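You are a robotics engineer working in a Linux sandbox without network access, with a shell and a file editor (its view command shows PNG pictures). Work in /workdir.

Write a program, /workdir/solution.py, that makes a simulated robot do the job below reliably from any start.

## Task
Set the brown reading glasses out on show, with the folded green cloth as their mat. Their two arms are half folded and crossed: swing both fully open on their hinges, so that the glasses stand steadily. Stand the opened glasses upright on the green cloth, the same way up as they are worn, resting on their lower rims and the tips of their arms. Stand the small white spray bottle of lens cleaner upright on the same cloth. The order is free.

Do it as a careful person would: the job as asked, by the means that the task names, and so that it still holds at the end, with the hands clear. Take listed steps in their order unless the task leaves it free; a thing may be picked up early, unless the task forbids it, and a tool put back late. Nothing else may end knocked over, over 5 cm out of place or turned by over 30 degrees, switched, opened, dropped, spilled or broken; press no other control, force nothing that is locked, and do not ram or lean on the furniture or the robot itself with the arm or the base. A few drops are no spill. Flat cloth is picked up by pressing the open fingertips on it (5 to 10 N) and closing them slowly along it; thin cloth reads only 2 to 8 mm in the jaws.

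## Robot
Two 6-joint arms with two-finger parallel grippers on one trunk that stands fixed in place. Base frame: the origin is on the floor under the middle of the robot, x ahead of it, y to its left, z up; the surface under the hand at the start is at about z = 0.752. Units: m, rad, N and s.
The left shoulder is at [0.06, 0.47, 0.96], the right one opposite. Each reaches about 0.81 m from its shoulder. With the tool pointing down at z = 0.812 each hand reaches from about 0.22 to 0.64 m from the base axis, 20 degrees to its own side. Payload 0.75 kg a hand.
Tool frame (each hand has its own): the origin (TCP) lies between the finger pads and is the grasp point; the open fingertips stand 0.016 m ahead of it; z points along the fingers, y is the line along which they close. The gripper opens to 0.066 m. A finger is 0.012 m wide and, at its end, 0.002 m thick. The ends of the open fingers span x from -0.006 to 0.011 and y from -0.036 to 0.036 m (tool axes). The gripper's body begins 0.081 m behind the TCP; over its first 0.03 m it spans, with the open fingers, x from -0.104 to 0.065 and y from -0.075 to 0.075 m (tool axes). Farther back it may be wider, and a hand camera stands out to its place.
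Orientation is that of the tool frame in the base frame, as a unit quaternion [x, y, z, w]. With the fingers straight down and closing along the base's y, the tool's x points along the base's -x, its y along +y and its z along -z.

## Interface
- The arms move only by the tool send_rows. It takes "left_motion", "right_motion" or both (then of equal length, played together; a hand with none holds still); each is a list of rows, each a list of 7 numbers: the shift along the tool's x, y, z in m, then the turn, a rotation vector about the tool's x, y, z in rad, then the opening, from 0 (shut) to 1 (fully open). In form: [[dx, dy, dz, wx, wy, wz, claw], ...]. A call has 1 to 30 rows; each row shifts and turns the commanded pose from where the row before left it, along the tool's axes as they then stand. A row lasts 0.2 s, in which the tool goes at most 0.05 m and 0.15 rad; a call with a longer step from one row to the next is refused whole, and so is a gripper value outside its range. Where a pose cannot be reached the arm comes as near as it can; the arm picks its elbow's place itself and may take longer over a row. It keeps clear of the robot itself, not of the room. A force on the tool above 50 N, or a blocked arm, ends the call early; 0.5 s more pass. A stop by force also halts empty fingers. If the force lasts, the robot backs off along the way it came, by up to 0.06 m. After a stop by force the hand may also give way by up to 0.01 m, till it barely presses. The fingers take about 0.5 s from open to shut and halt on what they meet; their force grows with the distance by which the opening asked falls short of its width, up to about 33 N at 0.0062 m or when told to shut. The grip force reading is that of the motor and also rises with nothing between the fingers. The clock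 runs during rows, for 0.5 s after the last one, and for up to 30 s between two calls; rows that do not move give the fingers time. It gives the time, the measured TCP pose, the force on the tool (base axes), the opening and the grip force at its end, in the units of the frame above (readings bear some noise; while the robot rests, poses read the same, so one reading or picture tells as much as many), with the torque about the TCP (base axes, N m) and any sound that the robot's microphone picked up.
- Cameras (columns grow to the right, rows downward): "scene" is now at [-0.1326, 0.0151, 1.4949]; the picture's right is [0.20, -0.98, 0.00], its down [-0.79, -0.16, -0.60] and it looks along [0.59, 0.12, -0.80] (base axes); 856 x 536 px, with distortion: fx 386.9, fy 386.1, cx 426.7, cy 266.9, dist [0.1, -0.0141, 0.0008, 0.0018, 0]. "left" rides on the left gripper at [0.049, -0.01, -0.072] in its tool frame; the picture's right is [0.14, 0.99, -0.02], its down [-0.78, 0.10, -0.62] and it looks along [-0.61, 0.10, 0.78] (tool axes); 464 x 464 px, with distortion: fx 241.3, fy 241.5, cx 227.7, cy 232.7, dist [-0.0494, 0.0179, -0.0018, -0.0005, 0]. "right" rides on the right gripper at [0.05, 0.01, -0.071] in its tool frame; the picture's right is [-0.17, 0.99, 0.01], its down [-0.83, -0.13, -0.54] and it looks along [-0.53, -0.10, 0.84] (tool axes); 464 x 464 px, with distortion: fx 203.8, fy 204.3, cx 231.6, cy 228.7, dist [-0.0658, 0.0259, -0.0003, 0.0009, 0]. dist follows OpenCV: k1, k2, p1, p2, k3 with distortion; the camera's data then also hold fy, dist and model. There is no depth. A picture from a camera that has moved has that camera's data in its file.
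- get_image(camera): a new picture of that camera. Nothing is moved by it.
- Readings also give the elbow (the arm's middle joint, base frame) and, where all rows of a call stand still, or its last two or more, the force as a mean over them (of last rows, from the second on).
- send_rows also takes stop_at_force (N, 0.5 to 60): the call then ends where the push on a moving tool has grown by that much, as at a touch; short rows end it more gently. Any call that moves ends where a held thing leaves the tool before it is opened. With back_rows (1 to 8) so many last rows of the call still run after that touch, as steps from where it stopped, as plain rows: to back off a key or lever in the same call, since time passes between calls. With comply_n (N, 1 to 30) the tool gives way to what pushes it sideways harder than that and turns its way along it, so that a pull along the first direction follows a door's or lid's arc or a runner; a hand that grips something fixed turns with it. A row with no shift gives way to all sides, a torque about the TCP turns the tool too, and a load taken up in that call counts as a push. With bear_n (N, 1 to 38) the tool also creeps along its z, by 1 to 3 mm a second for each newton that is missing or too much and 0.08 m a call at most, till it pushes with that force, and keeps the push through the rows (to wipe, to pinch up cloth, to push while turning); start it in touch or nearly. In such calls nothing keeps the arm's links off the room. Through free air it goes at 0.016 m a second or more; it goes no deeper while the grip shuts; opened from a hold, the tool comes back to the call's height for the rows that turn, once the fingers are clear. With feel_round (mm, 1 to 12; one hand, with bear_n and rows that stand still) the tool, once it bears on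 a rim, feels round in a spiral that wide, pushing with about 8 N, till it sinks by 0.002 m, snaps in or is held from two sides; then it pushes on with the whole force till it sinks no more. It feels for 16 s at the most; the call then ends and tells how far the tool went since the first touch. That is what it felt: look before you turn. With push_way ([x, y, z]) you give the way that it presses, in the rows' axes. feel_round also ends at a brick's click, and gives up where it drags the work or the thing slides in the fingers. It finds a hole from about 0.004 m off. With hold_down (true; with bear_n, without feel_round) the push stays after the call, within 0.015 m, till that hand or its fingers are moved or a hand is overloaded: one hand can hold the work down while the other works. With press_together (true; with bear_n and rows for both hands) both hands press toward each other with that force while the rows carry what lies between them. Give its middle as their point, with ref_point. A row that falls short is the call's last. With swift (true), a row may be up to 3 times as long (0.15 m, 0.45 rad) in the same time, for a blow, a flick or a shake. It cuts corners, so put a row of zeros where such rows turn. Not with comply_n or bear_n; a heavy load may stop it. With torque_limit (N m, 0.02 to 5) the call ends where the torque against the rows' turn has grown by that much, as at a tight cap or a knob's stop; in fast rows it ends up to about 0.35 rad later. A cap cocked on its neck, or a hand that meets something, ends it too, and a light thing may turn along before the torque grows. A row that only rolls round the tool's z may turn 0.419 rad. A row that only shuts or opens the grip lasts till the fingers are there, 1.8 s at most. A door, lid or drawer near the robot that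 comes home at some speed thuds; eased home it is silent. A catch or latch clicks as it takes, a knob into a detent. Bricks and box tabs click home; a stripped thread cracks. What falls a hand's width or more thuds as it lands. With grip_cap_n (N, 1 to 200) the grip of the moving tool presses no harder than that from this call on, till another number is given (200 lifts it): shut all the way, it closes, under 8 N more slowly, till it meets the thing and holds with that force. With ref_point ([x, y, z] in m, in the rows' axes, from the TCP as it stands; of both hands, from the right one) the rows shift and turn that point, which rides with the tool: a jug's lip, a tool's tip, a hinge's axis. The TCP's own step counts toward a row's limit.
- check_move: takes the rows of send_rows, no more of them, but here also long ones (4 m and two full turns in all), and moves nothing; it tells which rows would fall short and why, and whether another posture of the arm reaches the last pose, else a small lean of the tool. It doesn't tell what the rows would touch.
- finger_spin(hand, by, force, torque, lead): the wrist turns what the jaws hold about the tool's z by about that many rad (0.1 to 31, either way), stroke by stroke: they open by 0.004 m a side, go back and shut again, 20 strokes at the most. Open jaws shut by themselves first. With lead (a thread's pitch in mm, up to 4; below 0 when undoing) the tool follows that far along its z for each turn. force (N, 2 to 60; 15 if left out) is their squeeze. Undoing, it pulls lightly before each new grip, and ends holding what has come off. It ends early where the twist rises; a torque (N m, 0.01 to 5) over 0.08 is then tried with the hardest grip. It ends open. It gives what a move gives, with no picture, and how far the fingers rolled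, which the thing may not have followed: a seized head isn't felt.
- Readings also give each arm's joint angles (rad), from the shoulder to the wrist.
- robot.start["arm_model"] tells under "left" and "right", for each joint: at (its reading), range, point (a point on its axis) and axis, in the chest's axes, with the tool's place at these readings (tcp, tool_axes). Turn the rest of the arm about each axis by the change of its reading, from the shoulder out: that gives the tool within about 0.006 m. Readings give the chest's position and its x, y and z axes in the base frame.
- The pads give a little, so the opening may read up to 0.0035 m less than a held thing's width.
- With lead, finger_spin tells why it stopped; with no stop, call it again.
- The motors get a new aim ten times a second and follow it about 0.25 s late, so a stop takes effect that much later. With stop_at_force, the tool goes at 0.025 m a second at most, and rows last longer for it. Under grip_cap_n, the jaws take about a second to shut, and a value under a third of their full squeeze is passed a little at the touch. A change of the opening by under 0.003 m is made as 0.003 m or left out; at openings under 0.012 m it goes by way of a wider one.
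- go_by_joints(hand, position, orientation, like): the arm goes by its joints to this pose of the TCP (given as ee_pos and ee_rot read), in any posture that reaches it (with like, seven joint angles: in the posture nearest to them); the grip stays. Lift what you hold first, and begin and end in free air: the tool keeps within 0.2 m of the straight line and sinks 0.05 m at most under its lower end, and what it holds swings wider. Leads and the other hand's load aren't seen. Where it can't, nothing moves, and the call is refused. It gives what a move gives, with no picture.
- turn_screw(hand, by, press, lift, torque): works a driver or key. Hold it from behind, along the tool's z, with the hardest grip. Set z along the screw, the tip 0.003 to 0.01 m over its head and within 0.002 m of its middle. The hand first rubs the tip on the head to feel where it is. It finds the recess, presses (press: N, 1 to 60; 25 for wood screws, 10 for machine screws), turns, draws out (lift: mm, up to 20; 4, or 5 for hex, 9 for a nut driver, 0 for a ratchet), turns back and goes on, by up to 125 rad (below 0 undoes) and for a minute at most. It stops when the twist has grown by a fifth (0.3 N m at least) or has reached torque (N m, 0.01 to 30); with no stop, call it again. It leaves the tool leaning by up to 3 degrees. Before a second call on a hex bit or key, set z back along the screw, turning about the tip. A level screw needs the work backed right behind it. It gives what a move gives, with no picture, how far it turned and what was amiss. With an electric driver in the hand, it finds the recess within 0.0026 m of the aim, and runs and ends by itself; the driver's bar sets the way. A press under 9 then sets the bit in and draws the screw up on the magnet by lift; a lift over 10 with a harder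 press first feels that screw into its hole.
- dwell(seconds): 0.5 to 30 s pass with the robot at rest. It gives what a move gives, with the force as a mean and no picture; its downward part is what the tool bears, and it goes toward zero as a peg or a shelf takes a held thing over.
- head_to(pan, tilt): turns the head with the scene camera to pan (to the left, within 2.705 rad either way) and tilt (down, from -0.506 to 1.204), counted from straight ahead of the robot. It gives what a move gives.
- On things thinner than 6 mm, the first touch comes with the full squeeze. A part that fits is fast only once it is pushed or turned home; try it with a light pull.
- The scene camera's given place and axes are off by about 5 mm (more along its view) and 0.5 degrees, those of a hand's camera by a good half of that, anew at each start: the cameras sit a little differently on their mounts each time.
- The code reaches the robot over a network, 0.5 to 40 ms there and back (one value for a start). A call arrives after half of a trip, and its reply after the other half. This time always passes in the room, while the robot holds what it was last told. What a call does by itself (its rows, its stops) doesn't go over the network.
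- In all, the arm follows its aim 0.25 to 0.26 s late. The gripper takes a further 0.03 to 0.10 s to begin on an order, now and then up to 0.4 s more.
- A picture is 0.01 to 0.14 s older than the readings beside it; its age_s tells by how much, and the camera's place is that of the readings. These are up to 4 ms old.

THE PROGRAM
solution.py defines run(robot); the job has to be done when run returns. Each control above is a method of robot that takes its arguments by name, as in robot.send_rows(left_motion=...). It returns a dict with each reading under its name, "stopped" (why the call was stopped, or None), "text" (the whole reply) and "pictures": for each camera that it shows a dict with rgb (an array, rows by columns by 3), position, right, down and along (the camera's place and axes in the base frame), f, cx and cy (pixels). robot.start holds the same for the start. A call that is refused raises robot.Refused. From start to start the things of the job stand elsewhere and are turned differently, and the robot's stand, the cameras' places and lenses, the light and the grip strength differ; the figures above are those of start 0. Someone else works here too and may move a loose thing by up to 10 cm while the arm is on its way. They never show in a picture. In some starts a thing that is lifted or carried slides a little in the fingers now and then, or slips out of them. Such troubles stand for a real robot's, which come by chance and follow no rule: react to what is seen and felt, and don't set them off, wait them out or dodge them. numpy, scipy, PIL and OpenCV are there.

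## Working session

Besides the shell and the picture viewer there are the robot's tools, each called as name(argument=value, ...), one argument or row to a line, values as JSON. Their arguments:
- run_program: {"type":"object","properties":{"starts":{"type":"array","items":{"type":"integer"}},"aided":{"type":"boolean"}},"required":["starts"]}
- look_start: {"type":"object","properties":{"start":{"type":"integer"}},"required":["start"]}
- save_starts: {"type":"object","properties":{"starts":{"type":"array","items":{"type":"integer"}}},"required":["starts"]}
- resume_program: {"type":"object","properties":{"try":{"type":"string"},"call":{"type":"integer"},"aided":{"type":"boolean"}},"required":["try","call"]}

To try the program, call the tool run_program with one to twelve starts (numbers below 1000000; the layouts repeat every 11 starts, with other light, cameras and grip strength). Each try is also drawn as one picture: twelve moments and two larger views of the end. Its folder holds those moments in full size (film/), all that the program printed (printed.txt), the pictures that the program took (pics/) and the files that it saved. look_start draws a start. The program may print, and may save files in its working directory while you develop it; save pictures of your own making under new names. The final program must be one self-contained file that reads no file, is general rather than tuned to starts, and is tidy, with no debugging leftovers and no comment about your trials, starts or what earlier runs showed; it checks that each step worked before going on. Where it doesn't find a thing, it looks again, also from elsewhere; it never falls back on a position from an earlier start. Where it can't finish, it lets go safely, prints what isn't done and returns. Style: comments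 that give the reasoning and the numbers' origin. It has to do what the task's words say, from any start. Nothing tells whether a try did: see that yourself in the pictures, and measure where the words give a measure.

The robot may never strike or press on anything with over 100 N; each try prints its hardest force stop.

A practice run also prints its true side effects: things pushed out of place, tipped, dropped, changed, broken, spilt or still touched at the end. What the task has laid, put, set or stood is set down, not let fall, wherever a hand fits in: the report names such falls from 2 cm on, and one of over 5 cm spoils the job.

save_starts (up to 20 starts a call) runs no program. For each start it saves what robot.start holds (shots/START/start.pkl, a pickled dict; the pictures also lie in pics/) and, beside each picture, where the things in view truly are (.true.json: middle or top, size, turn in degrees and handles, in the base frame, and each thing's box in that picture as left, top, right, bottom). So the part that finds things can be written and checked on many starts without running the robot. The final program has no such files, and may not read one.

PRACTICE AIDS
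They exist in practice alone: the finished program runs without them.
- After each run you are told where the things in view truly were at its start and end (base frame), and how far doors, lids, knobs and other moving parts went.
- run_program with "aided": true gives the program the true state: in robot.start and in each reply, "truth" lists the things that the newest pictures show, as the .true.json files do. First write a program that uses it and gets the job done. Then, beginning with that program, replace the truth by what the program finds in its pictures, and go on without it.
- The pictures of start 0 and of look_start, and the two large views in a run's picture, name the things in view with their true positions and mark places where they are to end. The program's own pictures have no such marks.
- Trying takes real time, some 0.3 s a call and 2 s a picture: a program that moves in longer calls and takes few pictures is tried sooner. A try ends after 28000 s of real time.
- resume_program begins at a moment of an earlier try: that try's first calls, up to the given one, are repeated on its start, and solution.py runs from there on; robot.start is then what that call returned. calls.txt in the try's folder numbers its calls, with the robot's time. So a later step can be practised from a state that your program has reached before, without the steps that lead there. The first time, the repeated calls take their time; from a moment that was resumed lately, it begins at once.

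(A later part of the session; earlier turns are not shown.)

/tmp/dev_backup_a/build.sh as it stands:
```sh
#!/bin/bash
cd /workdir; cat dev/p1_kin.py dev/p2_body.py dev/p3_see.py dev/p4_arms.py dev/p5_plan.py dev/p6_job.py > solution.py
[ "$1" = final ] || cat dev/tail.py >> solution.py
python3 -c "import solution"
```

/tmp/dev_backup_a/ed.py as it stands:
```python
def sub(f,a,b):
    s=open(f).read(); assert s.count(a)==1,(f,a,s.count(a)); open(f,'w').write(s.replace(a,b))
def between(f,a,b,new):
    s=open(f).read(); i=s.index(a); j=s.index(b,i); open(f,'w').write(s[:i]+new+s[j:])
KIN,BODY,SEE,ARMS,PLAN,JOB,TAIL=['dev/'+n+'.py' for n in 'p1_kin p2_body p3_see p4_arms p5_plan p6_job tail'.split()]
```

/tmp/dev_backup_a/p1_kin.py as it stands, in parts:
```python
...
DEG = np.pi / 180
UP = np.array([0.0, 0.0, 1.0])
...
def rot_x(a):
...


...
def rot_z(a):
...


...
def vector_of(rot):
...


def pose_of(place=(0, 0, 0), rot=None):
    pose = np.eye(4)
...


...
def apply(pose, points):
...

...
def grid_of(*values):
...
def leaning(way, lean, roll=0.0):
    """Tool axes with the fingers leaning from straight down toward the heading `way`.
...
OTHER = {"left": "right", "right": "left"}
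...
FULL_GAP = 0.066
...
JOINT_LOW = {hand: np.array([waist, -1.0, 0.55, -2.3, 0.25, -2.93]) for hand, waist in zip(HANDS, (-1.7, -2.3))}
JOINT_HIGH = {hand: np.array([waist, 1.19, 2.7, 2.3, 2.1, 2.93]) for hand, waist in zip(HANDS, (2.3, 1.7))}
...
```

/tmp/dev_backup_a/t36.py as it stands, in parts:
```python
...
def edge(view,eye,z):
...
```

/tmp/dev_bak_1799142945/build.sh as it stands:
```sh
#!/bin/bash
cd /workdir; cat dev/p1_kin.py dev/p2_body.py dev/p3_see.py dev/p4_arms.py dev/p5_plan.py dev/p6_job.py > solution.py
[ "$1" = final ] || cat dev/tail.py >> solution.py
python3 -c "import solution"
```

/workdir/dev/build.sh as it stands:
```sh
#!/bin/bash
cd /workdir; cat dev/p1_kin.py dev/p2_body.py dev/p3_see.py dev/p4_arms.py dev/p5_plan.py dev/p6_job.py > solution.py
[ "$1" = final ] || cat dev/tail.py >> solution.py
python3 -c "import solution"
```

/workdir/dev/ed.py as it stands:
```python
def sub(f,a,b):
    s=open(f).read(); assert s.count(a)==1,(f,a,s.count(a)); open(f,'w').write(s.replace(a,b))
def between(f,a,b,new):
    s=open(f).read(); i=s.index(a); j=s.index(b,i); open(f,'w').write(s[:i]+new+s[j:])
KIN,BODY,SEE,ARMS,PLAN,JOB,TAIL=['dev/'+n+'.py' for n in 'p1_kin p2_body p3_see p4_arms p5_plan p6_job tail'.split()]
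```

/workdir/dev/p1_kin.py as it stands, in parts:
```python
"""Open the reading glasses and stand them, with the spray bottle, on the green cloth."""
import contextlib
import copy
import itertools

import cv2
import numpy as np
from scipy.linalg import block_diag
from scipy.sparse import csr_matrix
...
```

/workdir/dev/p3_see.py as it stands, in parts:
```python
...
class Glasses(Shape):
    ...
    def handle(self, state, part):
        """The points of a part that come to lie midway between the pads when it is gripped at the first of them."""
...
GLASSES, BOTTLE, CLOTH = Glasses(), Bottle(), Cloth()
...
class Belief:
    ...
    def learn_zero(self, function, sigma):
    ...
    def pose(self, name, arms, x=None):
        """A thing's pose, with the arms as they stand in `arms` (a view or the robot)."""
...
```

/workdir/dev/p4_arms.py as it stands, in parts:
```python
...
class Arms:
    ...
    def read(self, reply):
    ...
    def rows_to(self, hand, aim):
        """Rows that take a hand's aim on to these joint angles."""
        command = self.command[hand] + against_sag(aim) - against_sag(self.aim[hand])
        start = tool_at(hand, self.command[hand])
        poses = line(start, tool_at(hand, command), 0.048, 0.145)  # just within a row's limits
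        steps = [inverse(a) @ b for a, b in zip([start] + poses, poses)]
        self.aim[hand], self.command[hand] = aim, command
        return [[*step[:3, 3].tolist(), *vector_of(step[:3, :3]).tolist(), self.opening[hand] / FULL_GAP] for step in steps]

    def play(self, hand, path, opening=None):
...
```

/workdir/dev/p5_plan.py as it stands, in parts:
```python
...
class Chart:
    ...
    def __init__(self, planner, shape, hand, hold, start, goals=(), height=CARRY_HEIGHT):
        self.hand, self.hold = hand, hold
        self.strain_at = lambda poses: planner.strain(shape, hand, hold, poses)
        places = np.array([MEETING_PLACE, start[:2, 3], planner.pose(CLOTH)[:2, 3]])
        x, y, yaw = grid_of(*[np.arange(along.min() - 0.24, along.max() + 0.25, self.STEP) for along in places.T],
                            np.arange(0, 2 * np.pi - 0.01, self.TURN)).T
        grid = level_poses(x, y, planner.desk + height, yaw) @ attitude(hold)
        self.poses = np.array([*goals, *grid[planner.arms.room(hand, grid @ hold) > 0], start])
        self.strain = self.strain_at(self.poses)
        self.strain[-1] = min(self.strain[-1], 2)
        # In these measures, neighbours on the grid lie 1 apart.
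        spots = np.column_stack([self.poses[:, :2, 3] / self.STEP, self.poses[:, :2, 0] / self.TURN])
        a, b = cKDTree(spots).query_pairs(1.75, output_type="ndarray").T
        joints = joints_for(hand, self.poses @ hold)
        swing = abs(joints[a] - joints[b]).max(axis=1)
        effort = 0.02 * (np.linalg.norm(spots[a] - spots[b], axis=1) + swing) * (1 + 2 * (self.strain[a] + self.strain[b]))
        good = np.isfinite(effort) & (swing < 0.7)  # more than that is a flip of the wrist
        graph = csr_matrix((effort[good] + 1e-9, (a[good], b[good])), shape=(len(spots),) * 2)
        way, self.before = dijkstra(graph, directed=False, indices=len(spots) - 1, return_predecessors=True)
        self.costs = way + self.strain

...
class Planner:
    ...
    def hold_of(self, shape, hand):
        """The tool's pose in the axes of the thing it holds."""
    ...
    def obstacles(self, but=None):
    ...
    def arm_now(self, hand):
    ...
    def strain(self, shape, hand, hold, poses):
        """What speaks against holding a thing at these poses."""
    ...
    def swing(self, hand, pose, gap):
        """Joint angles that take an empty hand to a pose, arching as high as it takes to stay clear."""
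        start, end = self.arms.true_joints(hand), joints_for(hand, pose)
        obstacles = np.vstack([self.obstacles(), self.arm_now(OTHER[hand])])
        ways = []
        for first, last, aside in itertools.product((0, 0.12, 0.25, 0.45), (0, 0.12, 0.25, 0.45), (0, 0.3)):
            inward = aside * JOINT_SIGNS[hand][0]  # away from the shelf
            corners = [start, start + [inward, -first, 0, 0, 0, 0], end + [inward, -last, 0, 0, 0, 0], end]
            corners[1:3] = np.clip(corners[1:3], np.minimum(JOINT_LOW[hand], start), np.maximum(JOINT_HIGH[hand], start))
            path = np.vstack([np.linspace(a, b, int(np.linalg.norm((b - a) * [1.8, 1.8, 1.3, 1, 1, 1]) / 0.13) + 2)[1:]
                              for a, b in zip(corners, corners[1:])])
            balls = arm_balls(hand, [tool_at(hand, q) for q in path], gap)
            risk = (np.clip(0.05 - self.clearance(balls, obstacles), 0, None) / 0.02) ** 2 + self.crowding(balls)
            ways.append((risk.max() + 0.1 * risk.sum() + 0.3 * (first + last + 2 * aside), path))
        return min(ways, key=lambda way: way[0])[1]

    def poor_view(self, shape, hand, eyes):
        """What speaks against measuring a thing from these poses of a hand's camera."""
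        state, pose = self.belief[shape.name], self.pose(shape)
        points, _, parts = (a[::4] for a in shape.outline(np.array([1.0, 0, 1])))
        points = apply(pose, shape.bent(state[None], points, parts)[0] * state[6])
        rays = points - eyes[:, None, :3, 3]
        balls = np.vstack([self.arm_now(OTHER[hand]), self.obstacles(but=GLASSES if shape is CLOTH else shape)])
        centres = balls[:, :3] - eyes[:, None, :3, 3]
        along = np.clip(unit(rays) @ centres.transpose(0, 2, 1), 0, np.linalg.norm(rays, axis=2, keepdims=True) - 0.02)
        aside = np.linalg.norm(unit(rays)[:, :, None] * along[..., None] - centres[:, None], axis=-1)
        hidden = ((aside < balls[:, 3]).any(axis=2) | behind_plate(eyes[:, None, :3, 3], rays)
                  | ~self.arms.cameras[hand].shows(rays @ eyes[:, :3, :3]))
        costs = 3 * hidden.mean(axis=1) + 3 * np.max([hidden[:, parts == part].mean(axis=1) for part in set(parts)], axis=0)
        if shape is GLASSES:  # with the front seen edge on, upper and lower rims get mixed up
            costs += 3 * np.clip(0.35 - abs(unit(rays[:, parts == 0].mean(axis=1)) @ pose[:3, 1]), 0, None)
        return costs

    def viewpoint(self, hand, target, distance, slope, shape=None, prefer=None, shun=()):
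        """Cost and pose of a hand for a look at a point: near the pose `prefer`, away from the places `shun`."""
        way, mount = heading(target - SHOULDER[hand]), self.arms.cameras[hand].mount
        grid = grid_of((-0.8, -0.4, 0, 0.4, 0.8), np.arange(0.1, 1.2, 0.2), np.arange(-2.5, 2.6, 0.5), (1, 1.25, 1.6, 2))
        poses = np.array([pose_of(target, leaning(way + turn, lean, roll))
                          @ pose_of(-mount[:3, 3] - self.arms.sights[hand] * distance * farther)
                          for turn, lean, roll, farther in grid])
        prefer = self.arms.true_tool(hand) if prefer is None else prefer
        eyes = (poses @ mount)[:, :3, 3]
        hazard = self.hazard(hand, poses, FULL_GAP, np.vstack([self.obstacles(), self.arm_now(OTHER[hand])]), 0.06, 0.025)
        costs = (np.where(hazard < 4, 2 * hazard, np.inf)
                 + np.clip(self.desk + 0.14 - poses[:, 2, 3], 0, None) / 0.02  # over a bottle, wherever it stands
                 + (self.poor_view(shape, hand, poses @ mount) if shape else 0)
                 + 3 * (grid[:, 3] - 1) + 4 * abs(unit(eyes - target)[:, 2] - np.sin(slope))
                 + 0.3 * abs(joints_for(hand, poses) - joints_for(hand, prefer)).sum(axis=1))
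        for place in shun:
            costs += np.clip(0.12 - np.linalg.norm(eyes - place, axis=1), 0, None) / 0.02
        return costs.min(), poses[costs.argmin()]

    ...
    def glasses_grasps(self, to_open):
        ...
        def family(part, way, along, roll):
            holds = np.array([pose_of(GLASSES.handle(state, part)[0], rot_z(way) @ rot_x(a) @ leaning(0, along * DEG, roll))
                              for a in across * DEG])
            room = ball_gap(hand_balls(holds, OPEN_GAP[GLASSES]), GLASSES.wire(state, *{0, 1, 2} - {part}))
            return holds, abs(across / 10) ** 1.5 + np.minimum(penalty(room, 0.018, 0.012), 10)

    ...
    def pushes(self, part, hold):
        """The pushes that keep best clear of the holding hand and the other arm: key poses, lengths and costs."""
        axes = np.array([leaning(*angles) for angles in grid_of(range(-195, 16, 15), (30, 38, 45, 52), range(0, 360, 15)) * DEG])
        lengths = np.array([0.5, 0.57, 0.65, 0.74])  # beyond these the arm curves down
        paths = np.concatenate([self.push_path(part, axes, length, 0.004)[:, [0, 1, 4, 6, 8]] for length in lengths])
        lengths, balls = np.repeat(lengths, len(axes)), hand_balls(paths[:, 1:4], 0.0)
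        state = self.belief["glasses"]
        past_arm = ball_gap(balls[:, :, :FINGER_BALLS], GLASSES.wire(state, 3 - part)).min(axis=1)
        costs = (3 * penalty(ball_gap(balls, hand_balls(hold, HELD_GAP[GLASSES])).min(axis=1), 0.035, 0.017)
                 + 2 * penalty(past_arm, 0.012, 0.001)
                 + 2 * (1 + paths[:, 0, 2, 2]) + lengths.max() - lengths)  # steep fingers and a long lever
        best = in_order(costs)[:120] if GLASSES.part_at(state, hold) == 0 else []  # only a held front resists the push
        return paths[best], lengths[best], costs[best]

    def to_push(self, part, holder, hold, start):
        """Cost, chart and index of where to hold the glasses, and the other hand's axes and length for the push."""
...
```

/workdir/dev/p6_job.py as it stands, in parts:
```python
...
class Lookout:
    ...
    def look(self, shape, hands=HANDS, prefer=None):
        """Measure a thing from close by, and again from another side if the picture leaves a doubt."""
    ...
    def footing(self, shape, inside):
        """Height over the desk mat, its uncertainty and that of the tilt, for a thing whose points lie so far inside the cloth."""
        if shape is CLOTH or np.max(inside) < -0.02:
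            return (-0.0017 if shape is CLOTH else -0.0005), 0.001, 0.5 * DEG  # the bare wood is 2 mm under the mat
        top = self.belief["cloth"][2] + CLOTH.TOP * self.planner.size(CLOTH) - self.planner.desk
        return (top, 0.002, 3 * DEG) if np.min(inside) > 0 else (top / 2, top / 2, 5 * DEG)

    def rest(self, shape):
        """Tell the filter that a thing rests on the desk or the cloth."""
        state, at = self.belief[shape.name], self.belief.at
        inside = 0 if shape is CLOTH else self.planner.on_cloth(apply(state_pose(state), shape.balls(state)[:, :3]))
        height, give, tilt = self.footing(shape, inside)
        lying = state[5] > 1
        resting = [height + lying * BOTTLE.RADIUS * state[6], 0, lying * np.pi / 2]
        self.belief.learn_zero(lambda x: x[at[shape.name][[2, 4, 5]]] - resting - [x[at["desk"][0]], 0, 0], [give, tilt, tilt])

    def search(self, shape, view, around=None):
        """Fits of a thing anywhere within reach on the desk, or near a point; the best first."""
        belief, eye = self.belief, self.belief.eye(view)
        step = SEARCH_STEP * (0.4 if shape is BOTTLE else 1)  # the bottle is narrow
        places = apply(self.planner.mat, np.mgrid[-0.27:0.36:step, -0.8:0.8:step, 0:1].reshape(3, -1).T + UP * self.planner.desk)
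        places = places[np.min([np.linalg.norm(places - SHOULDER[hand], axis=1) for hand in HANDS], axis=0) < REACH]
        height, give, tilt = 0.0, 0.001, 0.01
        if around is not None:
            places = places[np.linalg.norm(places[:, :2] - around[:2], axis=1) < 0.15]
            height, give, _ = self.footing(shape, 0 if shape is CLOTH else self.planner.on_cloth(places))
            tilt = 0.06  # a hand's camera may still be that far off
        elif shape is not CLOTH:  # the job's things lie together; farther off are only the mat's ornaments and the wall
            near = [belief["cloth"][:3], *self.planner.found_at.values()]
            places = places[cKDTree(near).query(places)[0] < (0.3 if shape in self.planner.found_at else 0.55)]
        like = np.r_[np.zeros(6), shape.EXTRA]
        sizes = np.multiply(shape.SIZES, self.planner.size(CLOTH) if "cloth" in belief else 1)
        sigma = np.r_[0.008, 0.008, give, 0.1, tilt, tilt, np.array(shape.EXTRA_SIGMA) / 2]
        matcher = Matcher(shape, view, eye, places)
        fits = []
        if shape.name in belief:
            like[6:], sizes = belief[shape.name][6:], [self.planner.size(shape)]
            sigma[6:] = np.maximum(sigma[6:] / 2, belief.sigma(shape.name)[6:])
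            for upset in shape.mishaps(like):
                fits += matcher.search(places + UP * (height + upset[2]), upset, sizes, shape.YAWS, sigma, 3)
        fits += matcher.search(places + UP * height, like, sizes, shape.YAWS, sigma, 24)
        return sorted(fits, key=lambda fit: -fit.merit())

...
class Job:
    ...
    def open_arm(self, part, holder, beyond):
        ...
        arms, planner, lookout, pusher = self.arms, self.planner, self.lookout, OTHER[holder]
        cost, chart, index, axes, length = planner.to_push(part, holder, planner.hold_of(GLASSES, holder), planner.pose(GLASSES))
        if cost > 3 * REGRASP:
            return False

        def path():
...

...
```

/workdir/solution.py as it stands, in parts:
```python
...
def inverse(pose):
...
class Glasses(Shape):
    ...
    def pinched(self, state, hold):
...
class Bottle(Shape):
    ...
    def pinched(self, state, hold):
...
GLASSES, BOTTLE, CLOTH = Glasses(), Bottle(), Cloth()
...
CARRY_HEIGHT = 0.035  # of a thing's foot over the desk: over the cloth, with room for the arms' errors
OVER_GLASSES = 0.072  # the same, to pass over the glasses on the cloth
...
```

```bash
cd /workdir && cat > /tmp/e.py <<'EOF'
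exec(open('dev/ed.py').read())
sub(KIN,'''"""Open the reading glasses and stand them, with the spray bottle, on the green cloth."""
''','''"""Open the reading glasses and stand them, with the spray bottle, on the green cloth.

The things are found by fitting their outlines to the pictures, and the same fits calibrate the soft arms.
One hand lifts the glasses by the bridge while the other, with shut fingers, pushes each arm round its hinge
to the stop. The glasses are then set on the cloth, and the bottle is stood between their arms.
Each step is checked by a look. After a setback the hands are emptied and the job goes on from what is seen.
"""
''')
sub(ARMS,'''        return [[*step[:3, 3].tolist(), *vector_of(step[:3, :3]).tolist(), self.opening[hand] / FULL_GAP] for step in steps]
''','''        return [np.r_[step[:3, 3], vector_of(step[:3, :3]), self.opening[hand] / FULL_GAP].tolist() for step in steps]
''')
sub(PLAN,'''        effort = 0.02 * (np.linalg.norm(spots[a] - spots[b], axis=1) + swing) * (1 + 2 * (self.strain[a] + self.strain[b]))
''','''        length = np.linalg.norm(spots[a] - spots[b], axis=1)
        effort = 0.02 * (length + swing) * (1 + 2 * (self.strain[a] + self.strain[b]))
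''')
sub(PLAN,'''        ways = []
        for first, last, aside''','''        low, high = np.minimum(JOINT_LOW[hand], start), np.maximum(JOINT_HIGH[hand], start)
        ways = []
        for first, last, aside''')
sub(PLAN,'''np.clip(corners[1:3], np.minimum(JOINT_LOW[hand], start), np.maximum(JOINT_HIGH[hand], start))''','''np.clip(corners[1:3], low, high)''')
sub(PLAN,'''        costs = 3 * hidden.mean(axis=1) + 3 * np.max([hidden[:, parts == part].mean(axis=1) for part in set(parts)], axis=0)
''','''        worst_part = np.max([hidden[:, parts == part].mean(axis=1) for part in set(parts)], axis=0)
        costs = 3 * (hidden.mean(axis=1) + worst_part)
''')
sub(PLAN,'''        hazard = self.hazard(hand, poses, FULL_GAP, np.vstack([self.obstacles(), self.arm_now(OTHER[hand])]), 0.06, 0.025)
''','''        obstacles = np.vstack([self.obstacles(), self.arm_now(OTHER[hand])])
        hazard = self.hazard(hand, poses, FULL_GAP, obstacles, 0.06, 0.025)
''')
sub(PLAN,'''            holds = np.array([pose_of(GLASSES.handle(state, part)[0], rot_z(way) @ rot_x(a) @ leaning(0, along * DEG, roll))
                              for a in across * DEG])
''','''            place, axes = GLASSES.handle(state, part)[0], leaning(0, along * DEG, roll)
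            holds = np.array([pose_of(place, rot_z(way) @ rot_x(a) @ axes) for a in across * DEG])
''')
sub(PLAN,'''        axes = np.array([leaning(*angles) for angles in grid_of(range(-195, 16, 15), (30, 38, 45, 52), range(0, 360, 15)) * DEG])
''','''        grid = grid_of(range(-195, 16, 15), (30, 38, 45, 52), range(0, 360, 15)) * DEG
        axes = np.array([leaning(way, lean, roll) for way, lean, roll in grid])
''')
sub(JOB,'''        """Height over the desk mat, its uncertainty and that of the tilt, for a thing whose points lie so far inside the cloth."""
''','''        """A thing's height over the desk mat, its uncertainty and that of the tilt.

        `inside` tells how far the thing's points lie inside the cloth's edge."""
''')
sub(JOB,'''        self.belief.learn_zero(lambda x: x[at[shape.name][[2, 4, 5]]] - resting - [x[at["desk"][0]], 0, 0], [give, tilt, tilt])
''','''        self.belief.learn_zero(lambda x: x[at[shape.name][[2, 4, 5]]] - resting - [x[at["desk"][0]], 0, 0],
                               [give, tilt, tilt])
''')
sub(JOB,'''        places = apply(self.planner.mat, np.mgrid[-0.27:0.36:step, -0.8:0.8:step, 0:1].reshape(3, -1).T + UP * self.planner.desk)
''','''        places = np.mgrid[-0.27:0.36:step, -0.8:0.8:step, 0:1].reshape(3, -1).T
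        places = apply(self.planner.mat, places + UP * self.planner.desk)
''')
sub(JOB,'''        cost, chart, index, axes, length = planner.to_push(part, holder, planner.hold_of(GLASSES, holder), planner.pose(GLASSES))
''','''        hold = planner.hold_of(GLASSES, holder)
        cost, chart, index, axes, length = planner.to_push(part, holder, hold, planner.pose(GLASSES))
''')
EOF
python3 /tmp/e.py; dev/build.sh final; awk 'length>120{print FILENAME":"FNR": "$0}' dev/p*.py; python3 /tmp/lint.py | sed -n '1p;$p'
```

```text
dev/p3_see.py:321:         """Light, smooth inside, rather lighter than both its sides, and lightest on top, where the lamps shine on it."""
dev/p3_see.py:335:         return (np.clip(2 - (view.bright - level) / 0.4, 0, 1) * np.clip(1.5 - np.abs(inside - level).mean() / 0.25, 0, 1)
dev/p5_plan.py:190:         grid = grid_of((-0.8, -0.4, 0, 0.4, 0.8), np.arange(0.1, 1.2, 0.2), np.arange(-2.5, 2.6, 0.5), (1, 1.25, 1.6, 2))
dev/p5_plan.py:213:         return (apply(inverse(self.pose(CLOTH)), points)[..., :2] @ inward.T - (corners * inward).sum(axis=1)).min(axis=-1)
dev/p5_plan.py:301:         else:  # A bottle that lies is taken from above. From the foot's side it can only be laid down in a better place.
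dev/p5_plan.py:322:         rise, height, turns = (0.02, CARRY_HEIGHT, [0]) if pose[2, 2] > 0.7 else (0.08, OVER_GLASSES, range(-150, 151, 30))
dev/p6_job.py:307:         """If the bottle slides, the fingers catch it by the pump and drag its foot; so feel for that every few steps."""
dev/p6_job.py:325:         points, to_tool = shape.pinched(belief[shape.name], self.planner.hold_of(shape, hand)), inverse(arms.tools[hand])
dev/p6_job.py:370:         """Whether the bottle leans between the fingers that have just let it go; on the soft cloth it would then fall."""
never loaded []
undefined set()
```

```bash
cd /workdir && cat > /tmp/e.py <<'EOF'
exec(open('dev/ed.py').read())
sub(SEE,'''"""Light, smooth inside, rather lighter than both its sides, and lightest on top, where the lamps shine on it."""''','''"""Light, smooth inside, rather lighter than both its sides, and lightest on top, where the lamps shine."""''')
sub(SEE,'''        return (np.clip(2 - (view.bright - level) / 0.4, 0, 1) * np.clip(1.5 - np.abs(inside - level).mean() / 0.25, 0, 1)
                * (0.75 + 0.25 * stands_out) * (np.clip((top - level) / 0.2, 0, 1) if telling else 0.8))
''','''        light = np.clip(2 - (view.bright - level) / 0.4, 0, 1)
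        smooth = np.clip(1.5 - np.abs(inside - level).mean() / 0.25, 0, 1)
        return light * smooth * (0.75 + 0.25 * stands_out) * (np.clip((top - level) / 0.2, 0, 1) if telling else 0.8)
''')
sub(PLAN,'''        grid = grid_of((-0.8, -0.4, 0, 0.4, 0.8), np.arange(0.1, 1.2, 0.2), np.arange(-2.5, 2.6, 0.5), (1, 1.25, 1.6, 2))
''','''        grid = grid_of((-0.8, -0.4, 0, 0.4, 0.8), np.arange(0.1, 1.2, 0.2), np.arange(-2.5, 2.6, 0.5),
                       (1, 1.25, 1.6, 2))
''')
sub(PLAN,'''        return (apply(inverse(self.pose(CLOTH)), points)[..., :2] @ inward.T - (corners * inward).sum(axis=1)).min(axis=-1)
''','''        points = apply(inverse(self.pose(CLOTH)), points)[..., :2]
        return (points @ inward.T - (corners * inward).sum(axis=1)).min(axis=-1)
''')
sub(PLAN,'''        else:  # A bottle that lies is taken from above. From the foot's side it can only be laid down in a better place.
''','''        else:
            # A bottle that lies is taken from above. From the foot's side it can only be laid down in a better place.
''')
sub(PLAN,'''        rise, height, turns = (0.02, CARRY_HEIGHT, [0]) if pose[2, 2] > 0.7 else (0.08, OVER_GLASSES, range(-150, 151, 30))
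''','''        stands = pose[2, 2] > 0.7
        rise, height, turns = (0.02, CARRY_HEIGHT, [0]) if stands else (0.08, OVER_GLASSES, range(-150, 151, 30))
''')
sub(JOB,'''"""If the bottle slides, the fingers catch it by the pump and drag its foot; so feel for that every few steps."""''','''"""If the bottle slides, the fingers catch it by the pump and drag its foot; feel for that every few steps."""''')
sub(JOB,'''        points, to_tool = shape.pinched(belief[shape.name], self.planner.hold_of(shape, hand)), inverse(arms.tools[hand])
''','''        points = shape.pinched(belief[shape.name], self.planner.hold_of(shape, hand))
        to_tool = inverse(arms.tools[hand])
''')
sub(JOB,'''"""Whether the bottle leans between the fingers that have just let it go; on the soft cloth it would then fall."""''','''"""Whether the bottle leans between the fingers that have just let it go; on the soft cloth it would fall."""''')
EOF
python3 /tmp/e.py; dev/build.sh final; awk 'length>120{print FILENAME":"FNR": "$0}' dev/p*.py; python3 /tmp/lint.py | sed -n '1p;$p'; md5sum solution.py
```

```text
never loaded []
undefined set()
0dd4fb7a920f713c71d6cdd107bac398  solution.py
```

run_program(
  starts=[1000,1001,1002,1003,1004,1005,1006,1007,1008,1009,1010,1011],
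)

```text
start 1000: the program ran to its end; ended at 264 s after 140 calls; force stops 0; side effects: none; picture: runs/051_start1000/film.png
truly, at the start (base frame, m): reading glasses left temple middle [0.692, -0.321, 0.826], turned to 41.6 degrees (shut 84.0, open 0.0); reading glasses right temple middle [0.694, -0.29, 0.826], turned to 35.8 degrees (shut 88.0, open 0.0); reading glasses middle [0.618, -0.319, 0.827], turned -82.0 degrees; folded cleaning cloth middle [0.404, -0.059, 0.811]; spray bottle middle [0.681, -0.195, 0.847], turned -91.0 degrees; spray cap middle [0.681, -0.195, 0.907], turned -91.0 degrees; spray pump middle [0.681, -0.195, 0.855], turned -91.0 degrees
truly, at the end (base frame, m): reading glasses left temple middle [0.441, -0.111, 0.841], turned to -0.0 degrees (shut 84.0, open 0.0); reading glasses right temple middle [0.397, 0.026, 0.84], turned to -0.0 degrees (shut 88.0, open 0.0); reading glasses middle [0.326, -0.072, 0.84], turned -72.0 degrees; folded cleaning cloth middle [0.404, -0.058, 0.81]; spray bottle middle [0.401, -0.059, 0.858], turned 1.0 degrees; spray button middle [0.399, -0.06, 0.921], slid to -0.0 (shut 0.0, open 0.004); spray cap middle [0.399, -0.06, 0.918], turned 1.0 degrees; spray pump middle [0.401, -0.059, 0.866], turned 1.0 degrees
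truly, parts that move: reading glasses left temple turns from 84 (shut) to 0 (open) degrees: 41.6 at the start, -0 to 41.8 on the way, -0 at the end; reading glasses right temple turns from 88 (shut) to 0 (open) degrees: 35.8 at the start, -0 to 35.8 on the way, -0 at the end; blue glasses case lid turns from 0 (shut) to 100 (open) degrees: 100 at the start, 100 to 100 on the way, 100 at the end; cleaner lid turns from 0 (shut) to 98 (open) degrees: -0 at the start, -0 to -0 on the way, -0 at the end; spray button slides from 0 (shut) to 4 (open) mm: -0 at the start, -0 to -0 on the way, -0 at the end; thumb stick turns from 0 (shut) to 20 (open) degrees: 0 at the start, 0 to 0 on the way, 0 at the end; grey sunglasses left temple turns from 84 (shut) to 0 (open) degrees: 83.5 at the start, 83.5 to 83.5 on the way, 83.5 at the end; lower controller button slides from 0 (shut) to 2 (open) mm: -0 at the start, -0 to -0 on the way, -0 at the end
Done.

start 1001: the program ran to its end; ended at 307 s after 150 calls; force stops 0; side effects: none; picture: runs/051_start1001/film.png
truly, at the start (base frame, m): reading glasses left temple middle [0.477, -0.09, 0.773], turned to 35.0 degrees (shut 84.0, open 0.0); reading glasses right temple middle [0.496, -0.109, 0.774], turned to 40.9 degrees (shut 88.0, open 0.0); reading glasses middle [0.54, -0.067, 0.774], turned 124.0 degrees; folded cleaning cloth middle [0.316, 0.161, 0.762]; spray bottle middle [0.553, 0.088, 0.795], turned -130.0 degrees; spray cap middle [0.553, 0.088, 0.852], turned -130.0 degrees; spray pump middle [0.553, 0.088, 0.803], turned -130.0 degrees; cleaner lid middle [0.487, -0.447, 0.846], turned to -0.0 degrees (shut 0.0, open 98.0); lens brush middle [0.556, -0.31, 0.76], turned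 -38.0 degrees; cleaner start button middle [0.421, -0.502, 0.836], slid to -0.0 (shut 0.0, open 0.002); ultrasonic cleaner middle [0.477, -0.446, 0.795], turned -95.0 degrees; thumb stick middle [0.669, -0.18, 0.806], turned to 0.0 degrees (shut 0.0, open 20.0); game controller middle [0.664, -0.224, 0.778], turned -29.0 degrees; keyboard middle [0.669, -0.489, 1.042], turned -99.0 degrees; grey sunglasses middle [0.665, 0.164, 0.77], turned -104.0 degrees; blue glasses case middle [0.659, 0.167, 0.764], turned -103.0 degrees
truly, at the end (base frame, m): reading glasses left temple middle [0.358, 0.216, 0.788], turned to -0.0 degrees (shut 84.0, open 0.0); reading glasses right temple middle [0.262, 0.147, 0.789], turned to -0.0 degrees (shut 88.0, open 0.0); reading glasses middle [0.357, 0.117, 0.787], turned 36.0 degrees; folded cleaning cloth middle [0.317, 0.161, 0.761]; spray bottle middle [0.315, 0.163, 0.806], turned -99.0 degrees; cleaner start button middle [0.421, -0.502, 0.836], slid to -0.0 (shut 0.0, open 0.002); cleaner lid middle [0.487, -0.447, 0.846], turned to -0.0 degrees (shut 0.0, open 98.0); ultrasonic cleaner middle [0.477, -0.446, 0.795], turned -95.0 degrees; keyboard middle [0.669, -0.489, 1.042], turned -99.0 degrees; refill cap middle [0.405, -0.66, 0.853], turned -105.0 degrees; refill bottle middle [0.405, -0.66, 0.806], turned -105.0 degrees; spray button middle [0.314, 0.164, 0.865], slid to -0.0 (shut 0.0, open 0.004); spray cap middle [0.314, 0.164, 0.862], turned -99.0 degrees; lens brush middle [0.556, -0.31, 0.76], turned -38.0 degrees; spray pump middle [0.315, 0.163, 0.813], turned -99.0 degrees; monitor power button middle [0.776, -0.368, 1.127], slid to -0.0 (shut 0.0, open 0.002)
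truly, parts that move: reading glasses left temple turns from 84 (shut) to 0 (open) degrees: 35 at the start, -0 to 35 on the way, -0 at the end; reading glasses right temple turns from 88 (shut) to 0 (open) degrees: 40.9 at the start, -0 to 40.9 on the way, -0 at the end; cleaner lid turns from 0 (shut) to 98 (open) degrees: -0 at the start, -0 to -0 on the way, -0 at the end; cleaner start button slides from 0 (shut) to 2 (open) mm: -0 at the start, -0 to -0 on the way, -0 at the end; thumb stick turns from 0 (shut) to 20 (open) degrees: 0 at the start, 0 to 0 on the way, 0 at the end; monitor power button slides from 0 (shut) to 2 (open) mm: -0 at the start, -0 to -0 on the way, -0 at the end; blue glasses case lid turns from 0 (shut) to 100 (open) degrees: 100 at the start, 100 to 100 on the way, 100 at the end; speaker power button slides from 0 (shut) to 1 (open) mm: -0 at the start, -0 to -0 on the way, -0 at the end
Done.

start 1002: the program ran to its end; ended at 306 s after 146 calls; force stops 0; side effects: none; picture: runs/051_start1002/film.png
truly, at the start (base frame, m): reading glasses left temple middle [0.476, -0.123, 0.814], turned to 35.7 degrees (shut 84.0, open 0.0); reading glasses right temple middle [0.482, -0.153, 0.814], turned to 41.6 degrees (shut 88.0, open 0.0); reading glasses middle [0.553, -0.14, 0.816], turned 91.0 degrees; folded cleaning cloth middle [0.39, 0.196, 0.801]; spray bottle middle [0.594, 0.129, 0.836], turned -115.0 degrees; spray cap middle [0.594, 0.129, 0.895], turned -115.0 degrees; spray pump middle [0.594, 0.129, 0.844], turned -115.0 degrees; cleaner lid middle [0.609, -0.429, 0.889], turned to -0.0 degrees (shut 0.0, open 98.0)
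truly, at the end (base frame, m): reading glasses left temple middle [0.419, 0.125, 0.83], turned to 0.0 degrees (shut 84.0, open 0.0); reading glasses right temple middle [0.403, 0.263, 0.829], turned to -0.0 degrees (shut 88.0, open 0.0); reading glasses middle [0.317, 0.183, 0.828], turned -83.0 degrees; folded cleaning cloth middle [0.391, 0.196, 0.8]; spray bottle middle [0.389, 0.195, 0.847], turned -8.0 degrees; cleaner start button middle [0.546, -0.494, 0.879], slid to -0.0 (shut 0.0, open 0.002); cleaner lid middle [0.609, -0.429, 0.889], turned to -0.0 degrees (shut 0.0, open 98.0); spray cap middle [0.389, 0.196, 0.907], turned -8.0 degrees; ultrasonic cleaner middle [0.598, -0.43, 0.835], turned -89.0 degrees; spray pump middle [0.389, 0.195, 0.855], turned -8.0 degrees
truly, parts that move: reading glasses left temple turns from 84 (shut) to 0 (open) degrees: 35.7 at the start, -0 to 35.7 on the way, 0 at the end; reading glasses right temple turns from 88 (shut) to 0 (open) degrees: 41.6 at the start, -0 to 41.7 on the way, -0 at the end; cleaner lid turns from 0 (shut) to 98 (open) degrees: -0 at the start, -0 to -0 on the way, -0 at the end; cleaner start button slides from 0 (shut) to 2 (open) mm: -0 at the start, -0 to -0 on the way, -0 at the end; blue glasses case lid turns from 0 (shut) to 100 (open) degrees: 100 at the start, 100 to 100 on the way, 100 at the end; thumb stick turns from 0 (shut) to 20 (open) degrees: 0 at the start, 0 to 0 on the way, 0 at the end; grey sunglasses right temple turns from 88 (shut) to 0 (open) degrees: 88.4 at the start, 88.4 to 88.4 on the way, 88.4 at the end; grey sunglasses left temple turns from 84 (shut) to 0 (open) degrees: 83.5 at the start, 83.5 to 83.5 on the way, 83.5 at the end
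Done.

start 1003: the program ran to its end; ended at 244 s after 112 calls; force stops 0; side effects: none; picture: runs/051_start1003/film.png
truly, at the start (base frame, m): reading glasses left temple middle [0.474, -0.133, 0.704], turned to 34.9 degrees (shut 84.0, open 0.0); reading glasses right temple middle [0.502, -0.129, 0.705], turned to 40.8 degrees (shut 88.0, open 0.0); reading glasses middle [0.494, -0.064, 0.705], turned 178.0 degrees; folded cleaning cloth middle [0.292, 0.019, 0.691]; spray bottle middle [0.53, 0.074, 0.722], turned -113.0 degrees; cleaner lid middle [0.498, -0.426, 0.768], turned to -0.0 degrees (shut 0.0, open 98.0); spray cap middle [0.53, 0.074, 0.774], turned -113.0 degrees; cleaner start button middle [0.439, -0.478, 0.76], slid to -0.0 (shut 0.0, open 0.001); ultrasonic cleaner middle [0.488, -0.425, 0.722], turned -93.0 degrees; spray pump middle [0.53, 0.074, 0.729], turned -113.0 degrees; lens brush middle [0.491, -0.211, 0.689], turned 16.0 degrees; keyboard middle [0.66, -0.498, 0.949], turned -91.0 degrees; upper controller button middle [0.662, -0.242, 0.728], slid to -0.0 (shut 0.0, open 0.001); refill cap middle [0.437, -0.639, 0.779], turned -49.0 degrees; game controller middle [0.64, -0.204, 0.706], turned -134.0 degrees; thumb stick middle [0.678, -0.219, 0.732], turned to 0.0 degrees (shut 0.0, open 20.0)
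truly, at the end (base frame, m): reading glasses left temple middle [0.364, 0.012, 0.716], turned to 0.0 degrees (shut 84.0, open 0.0); reading glasses right temple middle [0.251, 0.062, 0.715], turned to 1.3 degrees (shut 88.0, open 0.0); reading glasses middle [0.272, -0.04, 0.716], turned -24.0 degrees; folded cleaning cloth middle [0.293, 0.018, 0.69]; spray bottle middle [0.294, 0.017, 0.732], turned 169.0 degrees; cleaner start button middle [0.439, -0.478, 0.76], slid to -0.0 (shut 0.0, open 0.001); keyboard middle [0.66, -0.498, 0.949], turned -91.0 degrees; cleaner lid middle [0.498, -0.426, 0.768], turned to -0.0 degrees (shut 0.0, open 98.0); refill cap middle [0.437, -0.639, 0.779], turned -49.0 degrees; ultrasonic cleaner middle [0.488, -0.425, 0.722], turned -93.0 degrees
truly, parts that move: reading glasses left temple turns from 84 (shut) to 0 (open) degrees: 34.9 at the start, -0 to 34.9 on the way, 0 at the end; reading glasses right temple turns from 88 (shut) to 0 (open) degrees: 40.8 at the start, 1.3 to 40.9 on the way, 1.3 at the end; cleaner lid turns from 0 (shut) to 98 (open) degrees: -0 at the start, -0 to -0 on the way, -0 at the end; cleaner start button slides from 0 (shut) to 1 (open) mm: -0 at the start, -0 to -0 on the way, -0 at the end; upper controller button slides from 0 (shut) to 1 (open) mm: -0 at the start, -0 to -0 on the way, -0 at the end; thumb stick turns from 0 (shut) to 20 (open) degrees: 0 at the start, 0 to 0 on the way, 0 at the end; monitor power button slides from 0 (shut) to 1 (open) mm: -0 at the start, -0 to -0 on the way, -0 at the end; blue glasses case lid turns from 0 (shut) to 100 (open) degrees: 100 at the start, 100 to 100 on the way, 100 at the end
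Done.

start 1004: the program ran to its end; ended at 231 s after 119 calls; force stops 0; side effects: none; picture: runs/051_start1004/film.png
truly, at the start (base frame, m): reading glasses left temple middle [0.605, -0.223, 0.809], turned to 41.7 degrees (shut 84.0, open 0.0); reading glasses right temple middle [0.594, -0.249, 0.809], turned to 35.9 degrees (shut 88.0, open 0.0); reading glasses middle [0.671, -0.246, 0.809], turned 79.0 degrees; folded cleaning cloth middle [0.383, 0.053, 0.794]; spray bottle middle [0.646, -0.08, 0.83], turned -97.0 degrees; spray cap middle [0.646, -0.08, 0.889], turned -97.0 degrees; spray pump middle [0.646, -0.08, 0.838], turned -97.0 degrees; lens brush middle [0.671, -0.427, 0.793], turned -56.0 degrees
truly, at the end (base frame, m): reading glasses left temple middle [0.444, 0.042, 0.824], turned to 0.0 degrees (shut 84.0, open 0.0); reading glasses right temple middle [0.322, 0.104, 0.821], turned to -0.0 degrees (shut 88.0, open 0.0); reading glasses middle [0.341, -0.01, 0.821], turned -27.0 degrees; folded cleaning cloth middle [0.385, 0.052, 0.794]; spray bottle middle [0.384, 0.05, 0.842], turned -5.0 degrees
truly, parts that move: reading glasses left temple turns from 84 (shut) to 0 (open) degrees: 41.7 at the start, -0 to 41.9 on the way, 0 at the end; reading glasses right temple turns from 88 (shut) to 0 (open) degrees: 35.9 at the start, -0 to 35.9 on the way, -0 at the end; thumb stick turns from 0 (shut) to 20 (open) degrees: 0 at the start, 0 to 0 on the way, 0 at the end; cleaner lid turns from 0 (shut) to 98 (open) degrees: -0 at the start, -0 to -0 on the way, -0 at the end; blue glasses case lid turns from 0 (shut) to 100 (open) degrees: 100 at the start, 100 to 100 on the way, 100 at the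 end; spray button slides from 0 (shut) to 4 (open) mm: -0 at the start, -0 to -0 on the way, -0 at the end; cleaner start button slides from 0 (shut) to 2 (open) mm: -0 at the start, -0 to -0 on the way, -0 at the end; speaker power button slides from 0 (shut) to 1 (open) mm: -0 at the start, -0 to -0 on the way, -0 at the end
Done.

start 1005: the simulator could not run this start; take another

start 1006: the program ran to its end; ended at 374 s after 185 calls; force stops 0; side effects: none; picture: runs/051_start1006/film.png
truly, at the start (base frame, m): reading glasses left temple middle [0.457, -0.035, 0.741], turned to 41.5 degrees (shut 84.0, open 0.0); reading glasses right temple middle [0.452, -0.061, 0.741], turned to 35.6 degrees (shut 88.0, open 0.0); reading glasses middle [0.52, -0.044, 0.741], turned 91.0 degrees; folded cleaning cloth middle [0.305, 0.18, 0.728]; spray bottle middle [0.539, 0.075, 0.76], turned -110.0 degrees; spray cap middle [0.539, 0.075, 0.813], turned -110.0 degrees; spray pump middle [0.539, 0.075, 0.767], turned -110.0 degrees; lens brush middle [0.548, -0.265, 0.726], turned -12.0 degrees; cleaner lid middle [0.502, -0.413, 0.807], turned to -0.0 degrees (shut 0.0, open 98.0); ultrasonic cleaner middle [0.492, -0.413, 0.759], turned -94.0 degrees; cleaner start button middle [0.44, -0.466, 0.799], slid to -0.0 (shut 0.0, open 0.001); grey sunglasses middle [0.662, 0.172, 0.736], turned -103.0 degrees; game controller middle [0.643, -0.112, 0.743], turned -116.0 degrees; blue glasses case middle [0.656, 0.174, 0.73], turned -102.0 degrees; thumb stick middle [0.685, -0.115, 0.77], turned to 0.0 degrees (shut 0.0, open 20.0); blue glasses case lid middle [0.705, 0.164, 0.765], turned to 100.0 degrees (shut 0.0,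 open 100.0)
truly, at the end (base frame, m): reading glasses left temple middle [0.373, 0.185, 0.753], turned to -0.0 degrees (shut 84.0, open 0.0); reading glasses right temple middle [0.254, 0.216, 0.754], turned to 0.0 degrees (shut 88.0, open 0.0); reading glasses middle [0.292, 0.12, 0.754], turned -15.0 degrees; folded cleaning cloth middle [0.306, 0.18, 0.727]; spray bottle middle [0.307, 0.182, 0.77], turned 156.0 degrees; cleaner start button middle [0.44, -0.466, 0.799], slid to -0.0 (shut 0.0, open 0.001); cleaner lid middle [0.502, -0.413, 0.807], turned to -0.0 degrees (shut 0.0, open 98.0); keyboard middle [0.668, -0.492, 0.995], turned -92.0 degrees; refill cap middle [0.458, -0.61, 0.81], turned -58.0 degrees; ultrasonic cleaner middle [0.492, -0.413, 0.759], turned -94.0 degrees; spray button middle [0.309, 0.182, 0.826], slid to -0.0 (shut 0.0, open 0.004); spray cap middle [0.308, 0.182, 0.824], turned 156.0 degrees; refill bottle middle [0.458, -0.61, 0.767], turned -58.0 degrees; spray pump middle [0.307, 0.182, 0.777], turned 156.0 degrees
truly, parts that move: reading glasses left temple turns from 84 (shut) to 0 (open) degrees: 41.5 at the start, -0 to 42.3 on the way, -0 at the end; reading glasses right temple turns from 88 (shut) to 0 (open) degrees: 35.6 at the start, -0 to 35.8 on the way, 0 at the end; cleaner lid turns from 0 (shut) to 98 (open) degrees: -0 at the start, -0 to -0 on the way, -0 at the end; cleaner start button slides from 0 (shut) to 1 (open) mm: -0 at the start, -0 to -0 on the way, -0 at the end; thumb stick turns from 0 (shut) to 20 (open) degrees: 0 at the start, 0 to 0 on the way, 0 at the end; blue glasses case lid turns from 0 (shut) to 100 (open) degrees: 100 at the start, 100 to 100 on the way, 100 at the end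; monitor power button slides from 0 (shut) to 1 (open) mm: -0 at the start, -0 to -0 on the way, -0 at the end; upper controller button slides from 0 (shut) to 1 (open) mm: -0 at the start, -0 to -0 on the way, -0 at the end
Done.

start 1007: the simulator could not run this start; take another

start 1008: the simulator could not run this start; take another

start 1009: the program ran to its end; ended at 241 s after 118 calls; force stops 0; side effects: none; picture: runs/051_start1009/film.png
truly, at the start (base frame, m): reading glasses left temple middle [0.686, -0.248, 0.823], turned to 36.1 degrees (shut 84.0, open 0.0); reading glasses right temple middle [0.707, -0.232, 0.823], turned to 41.8 degrees (shut 88.0, open 0.0); reading glasses middle [0.672, -0.178, 0.823], turned -155.0 degrees; folded cleaning cloth middle [0.41, -0.047, 0.81]; spray bottle middle [0.644, -0.068, 0.846], turned -122.0 degrees; spray cap middle [0.644, -0.068, 0.905], turned -122.0 degrees; spray pump middle [0.644, -0.068, 0.854], turned -122.0 degrees; grey sunglasses middle [0.752, 0.052, 0.819], turned -96.0 degrees; blue glasses case middle [0.744, 0.053, 0.812], turned -94.0 degrees
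truly, at the end (base frame, m): reading glasses left temple middle [0.464, -0.1, 0.838], turned to -0.0 degrees (shut 84.0, open 0.0); reading glasses right temple middle [0.413, 0.015, 0.838], turned to 0.4 degrees (shut 88.0, open 0.0); reading glasses middle [0.36, -0.076, 0.837], turned -66.0 degrees; folded cleaning cloth middle [0.41, -0.047, 0.81]; spray bottle middle [0.41, -0.046, 0.857], turned 2.0 degrees; spray button middle [0.41, -0.046, 0.919], slid to -0.0 (shut 0.0, open 0.004); spray cap middle [0.41, -0.046, 0.917], turned 2.0 degrees; spray pump middle [0.41, -0.046, 0.865], turned 2.0 degrees; cleaner lid middle [0.664, -0.615, 0.899], turned to -0.0 degrees (shut 0.0, open 98.0); cleaner start button middle [0.603, -0.683, 0.889], slid to -0.0 (shut 0.0, open 0.002)
truly, parts that move: reading glasses left temple turns from 84 (shut) to 0 (open) degrees: 36.1 at the start, -0 to 36.1 on the way, -0 at the end; reading glasses right temple turns from 88 (shut) to 0 (open) degrees: 41.8 at the start, 0.3 to 42.1 on the way, 0.4 at the end; cleaner lid turns from 0 (shut) to 98 (open) degrees: -0 at the start, -0 to -0 on the way, -0 at the end; thumb stick turns from 0 (shut) to 20 (open) degrees: 0 at the start, 0 to 0 on the way, 0 at the end; blue glasses case lid turns from 0 (shut) to 100 (open) degrees: 100 at the start, 100 to 100 on the way, 100 at the end; grey sunglasses right temple turns from 88 (shut) to 0 (open) degrees: 88.4 at the start, 88.4 to 88.4 on the way, 88.4 at the end; grey sunglasses left temple turns from 84 (shut) to 0 (open) degrees: 83.5 at the start, 83.5 to 83.5 on the way, 83.5 at the end; computer power button slides from 0 (shut) to 2 (open) mm: -0 at the start, -0 to -0 on the way, -0 at the end
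Done.

start 1010: the program ran to its end; ended at 250 s after 120 calls; force stops 0; side effects: none; picture: runs/051_start1010/film.png
truly, at the start (base frame, m): reading glasses left temple middle [0.47, -0.064, 0.762], turned to 34.4 degrees (shut 84.0, open 0.0); reading glasses right temple middle [0.498, -0.052, 0.762], turned to 40.9 degrees (shut 88.0, open 0.0); reading glasses middle [0.475, 0.01, 0.762], turned -169.0 degrees; folded cleaning cloth middle [0.285, 0.186, 0.748]; spray bottle middle [0.487, 0.153, 0.782], turned -88.0 degrees; spray cap middle [0.487, 0.153, 0.838], turned -88.0 degrees; spray pump middle [0.487, 0.153, 0.79], turned -88.0 degrees; grey sunglasses middle [0.617, 0.253, 0.757], turned -95.0 degrees; blue glasses case middle [0.61, 0.254, 0.75], turned -94.0 degrees; blue glasses case lid middle [0.663, 0.251, 0.788], turned to 100.0 degrees (shut 0.0, open 100.0); cleaner lid middle [0.543, -0.379, 0.832], turned to -0.0 degrees (shut 0.0, open 98.0); cleaner start button middle [0.486, -0.444, 0.823], slid to -0.0 (shut 0.0, open 0.002); lens brush middle [0.593, -0.203, 0.747], turned -72.0 degrees; ultrasonic cleaner middle [0.532, -0.38, 0.781], turned -86.0 degrees; black sunglasses middle [0.687, 0.436, 0.761], turned -81.0 degrees; black glasses case middle [0.679, 0.437, 0.756], turned -79.0 degrees
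truly, at the end (base frame, m): reading glasses left temple middle [0.338, 0.13, 0.775], turned to 0.0 degrees (shut 84.0, open 0.0); reading glasses right temple middle [0.278, 0.245, 0.774], turned to -0.0 degrees (shut 88.0, open 0.0); reading glasses middle [0.231, 0.147, 0.774], turned -62.0 degrees; folded cleaning cloth middle [0.285, 0.186, 0.748]; spray bottle middle [0.289, 0.185, 0.793], turned -113.0 degrees; cleaner start button middle [0.486, -0.444, 0.823], slid to -0.0 (shut 0.0, open 0.002); cleaner lid middle [0.543, -0.379, 0.832], turned to -0.0 degrees (shut 0.0, open 98.0); refill cap middle [0.481, -0.63, 0.837], turned -74.0 degrees; ultrasonic cleaner middle [0.532, -0.38, 0.781], turned -86.0 degrees; keyboard middle [0.727, -0.435, 1.027], turned -84.0 degrees; spray button middle [0.288, 0.186, 0.852], slid to -0.0 (shut 0.0, open 0.004); spray cap middle [0.288, 0.186, 0.849], turned -113.0 degrees; silver sunglasses middle [0.557, 0.597, 0.757], turned -72.0 degrees; brown glasses case lid middle [0.596, 0.608, 0.79], turned to 94.0 degrees (shut 0.0, open 94.0); refill bottle middle [0.481, -0.63, 0.791], turned -74.0 degrees; spray pump middle [0.289, 0.185, 0.8], turned -113.0 degrees
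truly, parts that move: reading glasses left temple turns from 84 (shut) to 0 (open) degrees: 34.4 at the start, -0 to 34.4 on the way, 0 at the end; reading glasses right temple turns from 88 (shut) to 0 (open) degrees: 40.9 at the start, -0 to 45.6 on the way, -0 at the end; blue glasses case lid turns from 0 (shut) to 100 (open) degrees: 100 at the start, 100 to 100 on the way, 100 at the end; cleaner lid turns from 0 (shut) to 98 (open) degrees: -0 at the start, -0 to -0 on the way, -0 at the end; cleaner start button slides from 0 (shut) to 2 (open) mm: -0 at the start, -0 to -0 on the way, -0 at the end; brown glasses case lid turns from 0 (shut) to 94 (open) degrees: 94 at the start, 94 to 94 on the way, 94 at the end; thumb stick turns from 0 (shut) to 20 (open) degrees: 0 at the start, 0 to 0 on the way, 0 at the end; grey sunglasses right temple turns from 88 (shut) to 0 (open) degrees: 88.5 at the start, 88.5 to 88.5 on the way, 88.5 at the end
Setback: the bottle: not where expected
Done.

start 1011: the simulator could not run this start; take another
```

```bash
cd /workdir && cp solution.py dev/final_v1.py && cat > dev/ends.py <<'EOF'
# the last hand picture of each run
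import sys,glob,cv2,numpy as np
ims=[]
for d in sorted(sum([glob.glob('runs/'+p+'*') for p in sys.argv[1:]],[])):
    fs=sorted(f for f in glob.glob(d+'/pics/*.png')+glob.glob(d+'/pics/*.jpg') if 'scene' not in f)
    if not fs: continue
    im=cv2.imread(fs[-1]); im=cv2.resize((255*(im/255.)**.75).astype('uint8'),(380,380),interpolation=cv2.INTER_AREA); cv2.putText(im,d.split('start')[1],(3,16),0,.6,(0,255,255),2); ims.append(im)
while len(ims)%4: ims.append(0*ims[0])
cv2.imwrite('v/a.png',np.vstack([np.hstack(ims[i:i+4]) for i in range(0,len(ims),4)]))
EOF
python3 dev/ends.py 051; ls runs/051_start1010/pics | grep -v json | tr '\n' ' '
```

```text
000_left.png 000_right.png 000_scene.png 001_scene.png 006_scene.png 009_left.png 013_scene.png 016_right.png 020_scene.png 023_left.png 026_left.png 028_left.png 032_left.png 036_left.png 040_right.png 043_right.png 054_right.png 059_right.png 061_right.png 073_right.png 079_right.png 096_left.png 101_left.png 104_left.png 106_left.png 109_left.png 111_left.png 114_left.png 117_left.png 126_left.png 128_right.png 139_left.png 144_left.png 148_left.png 
```

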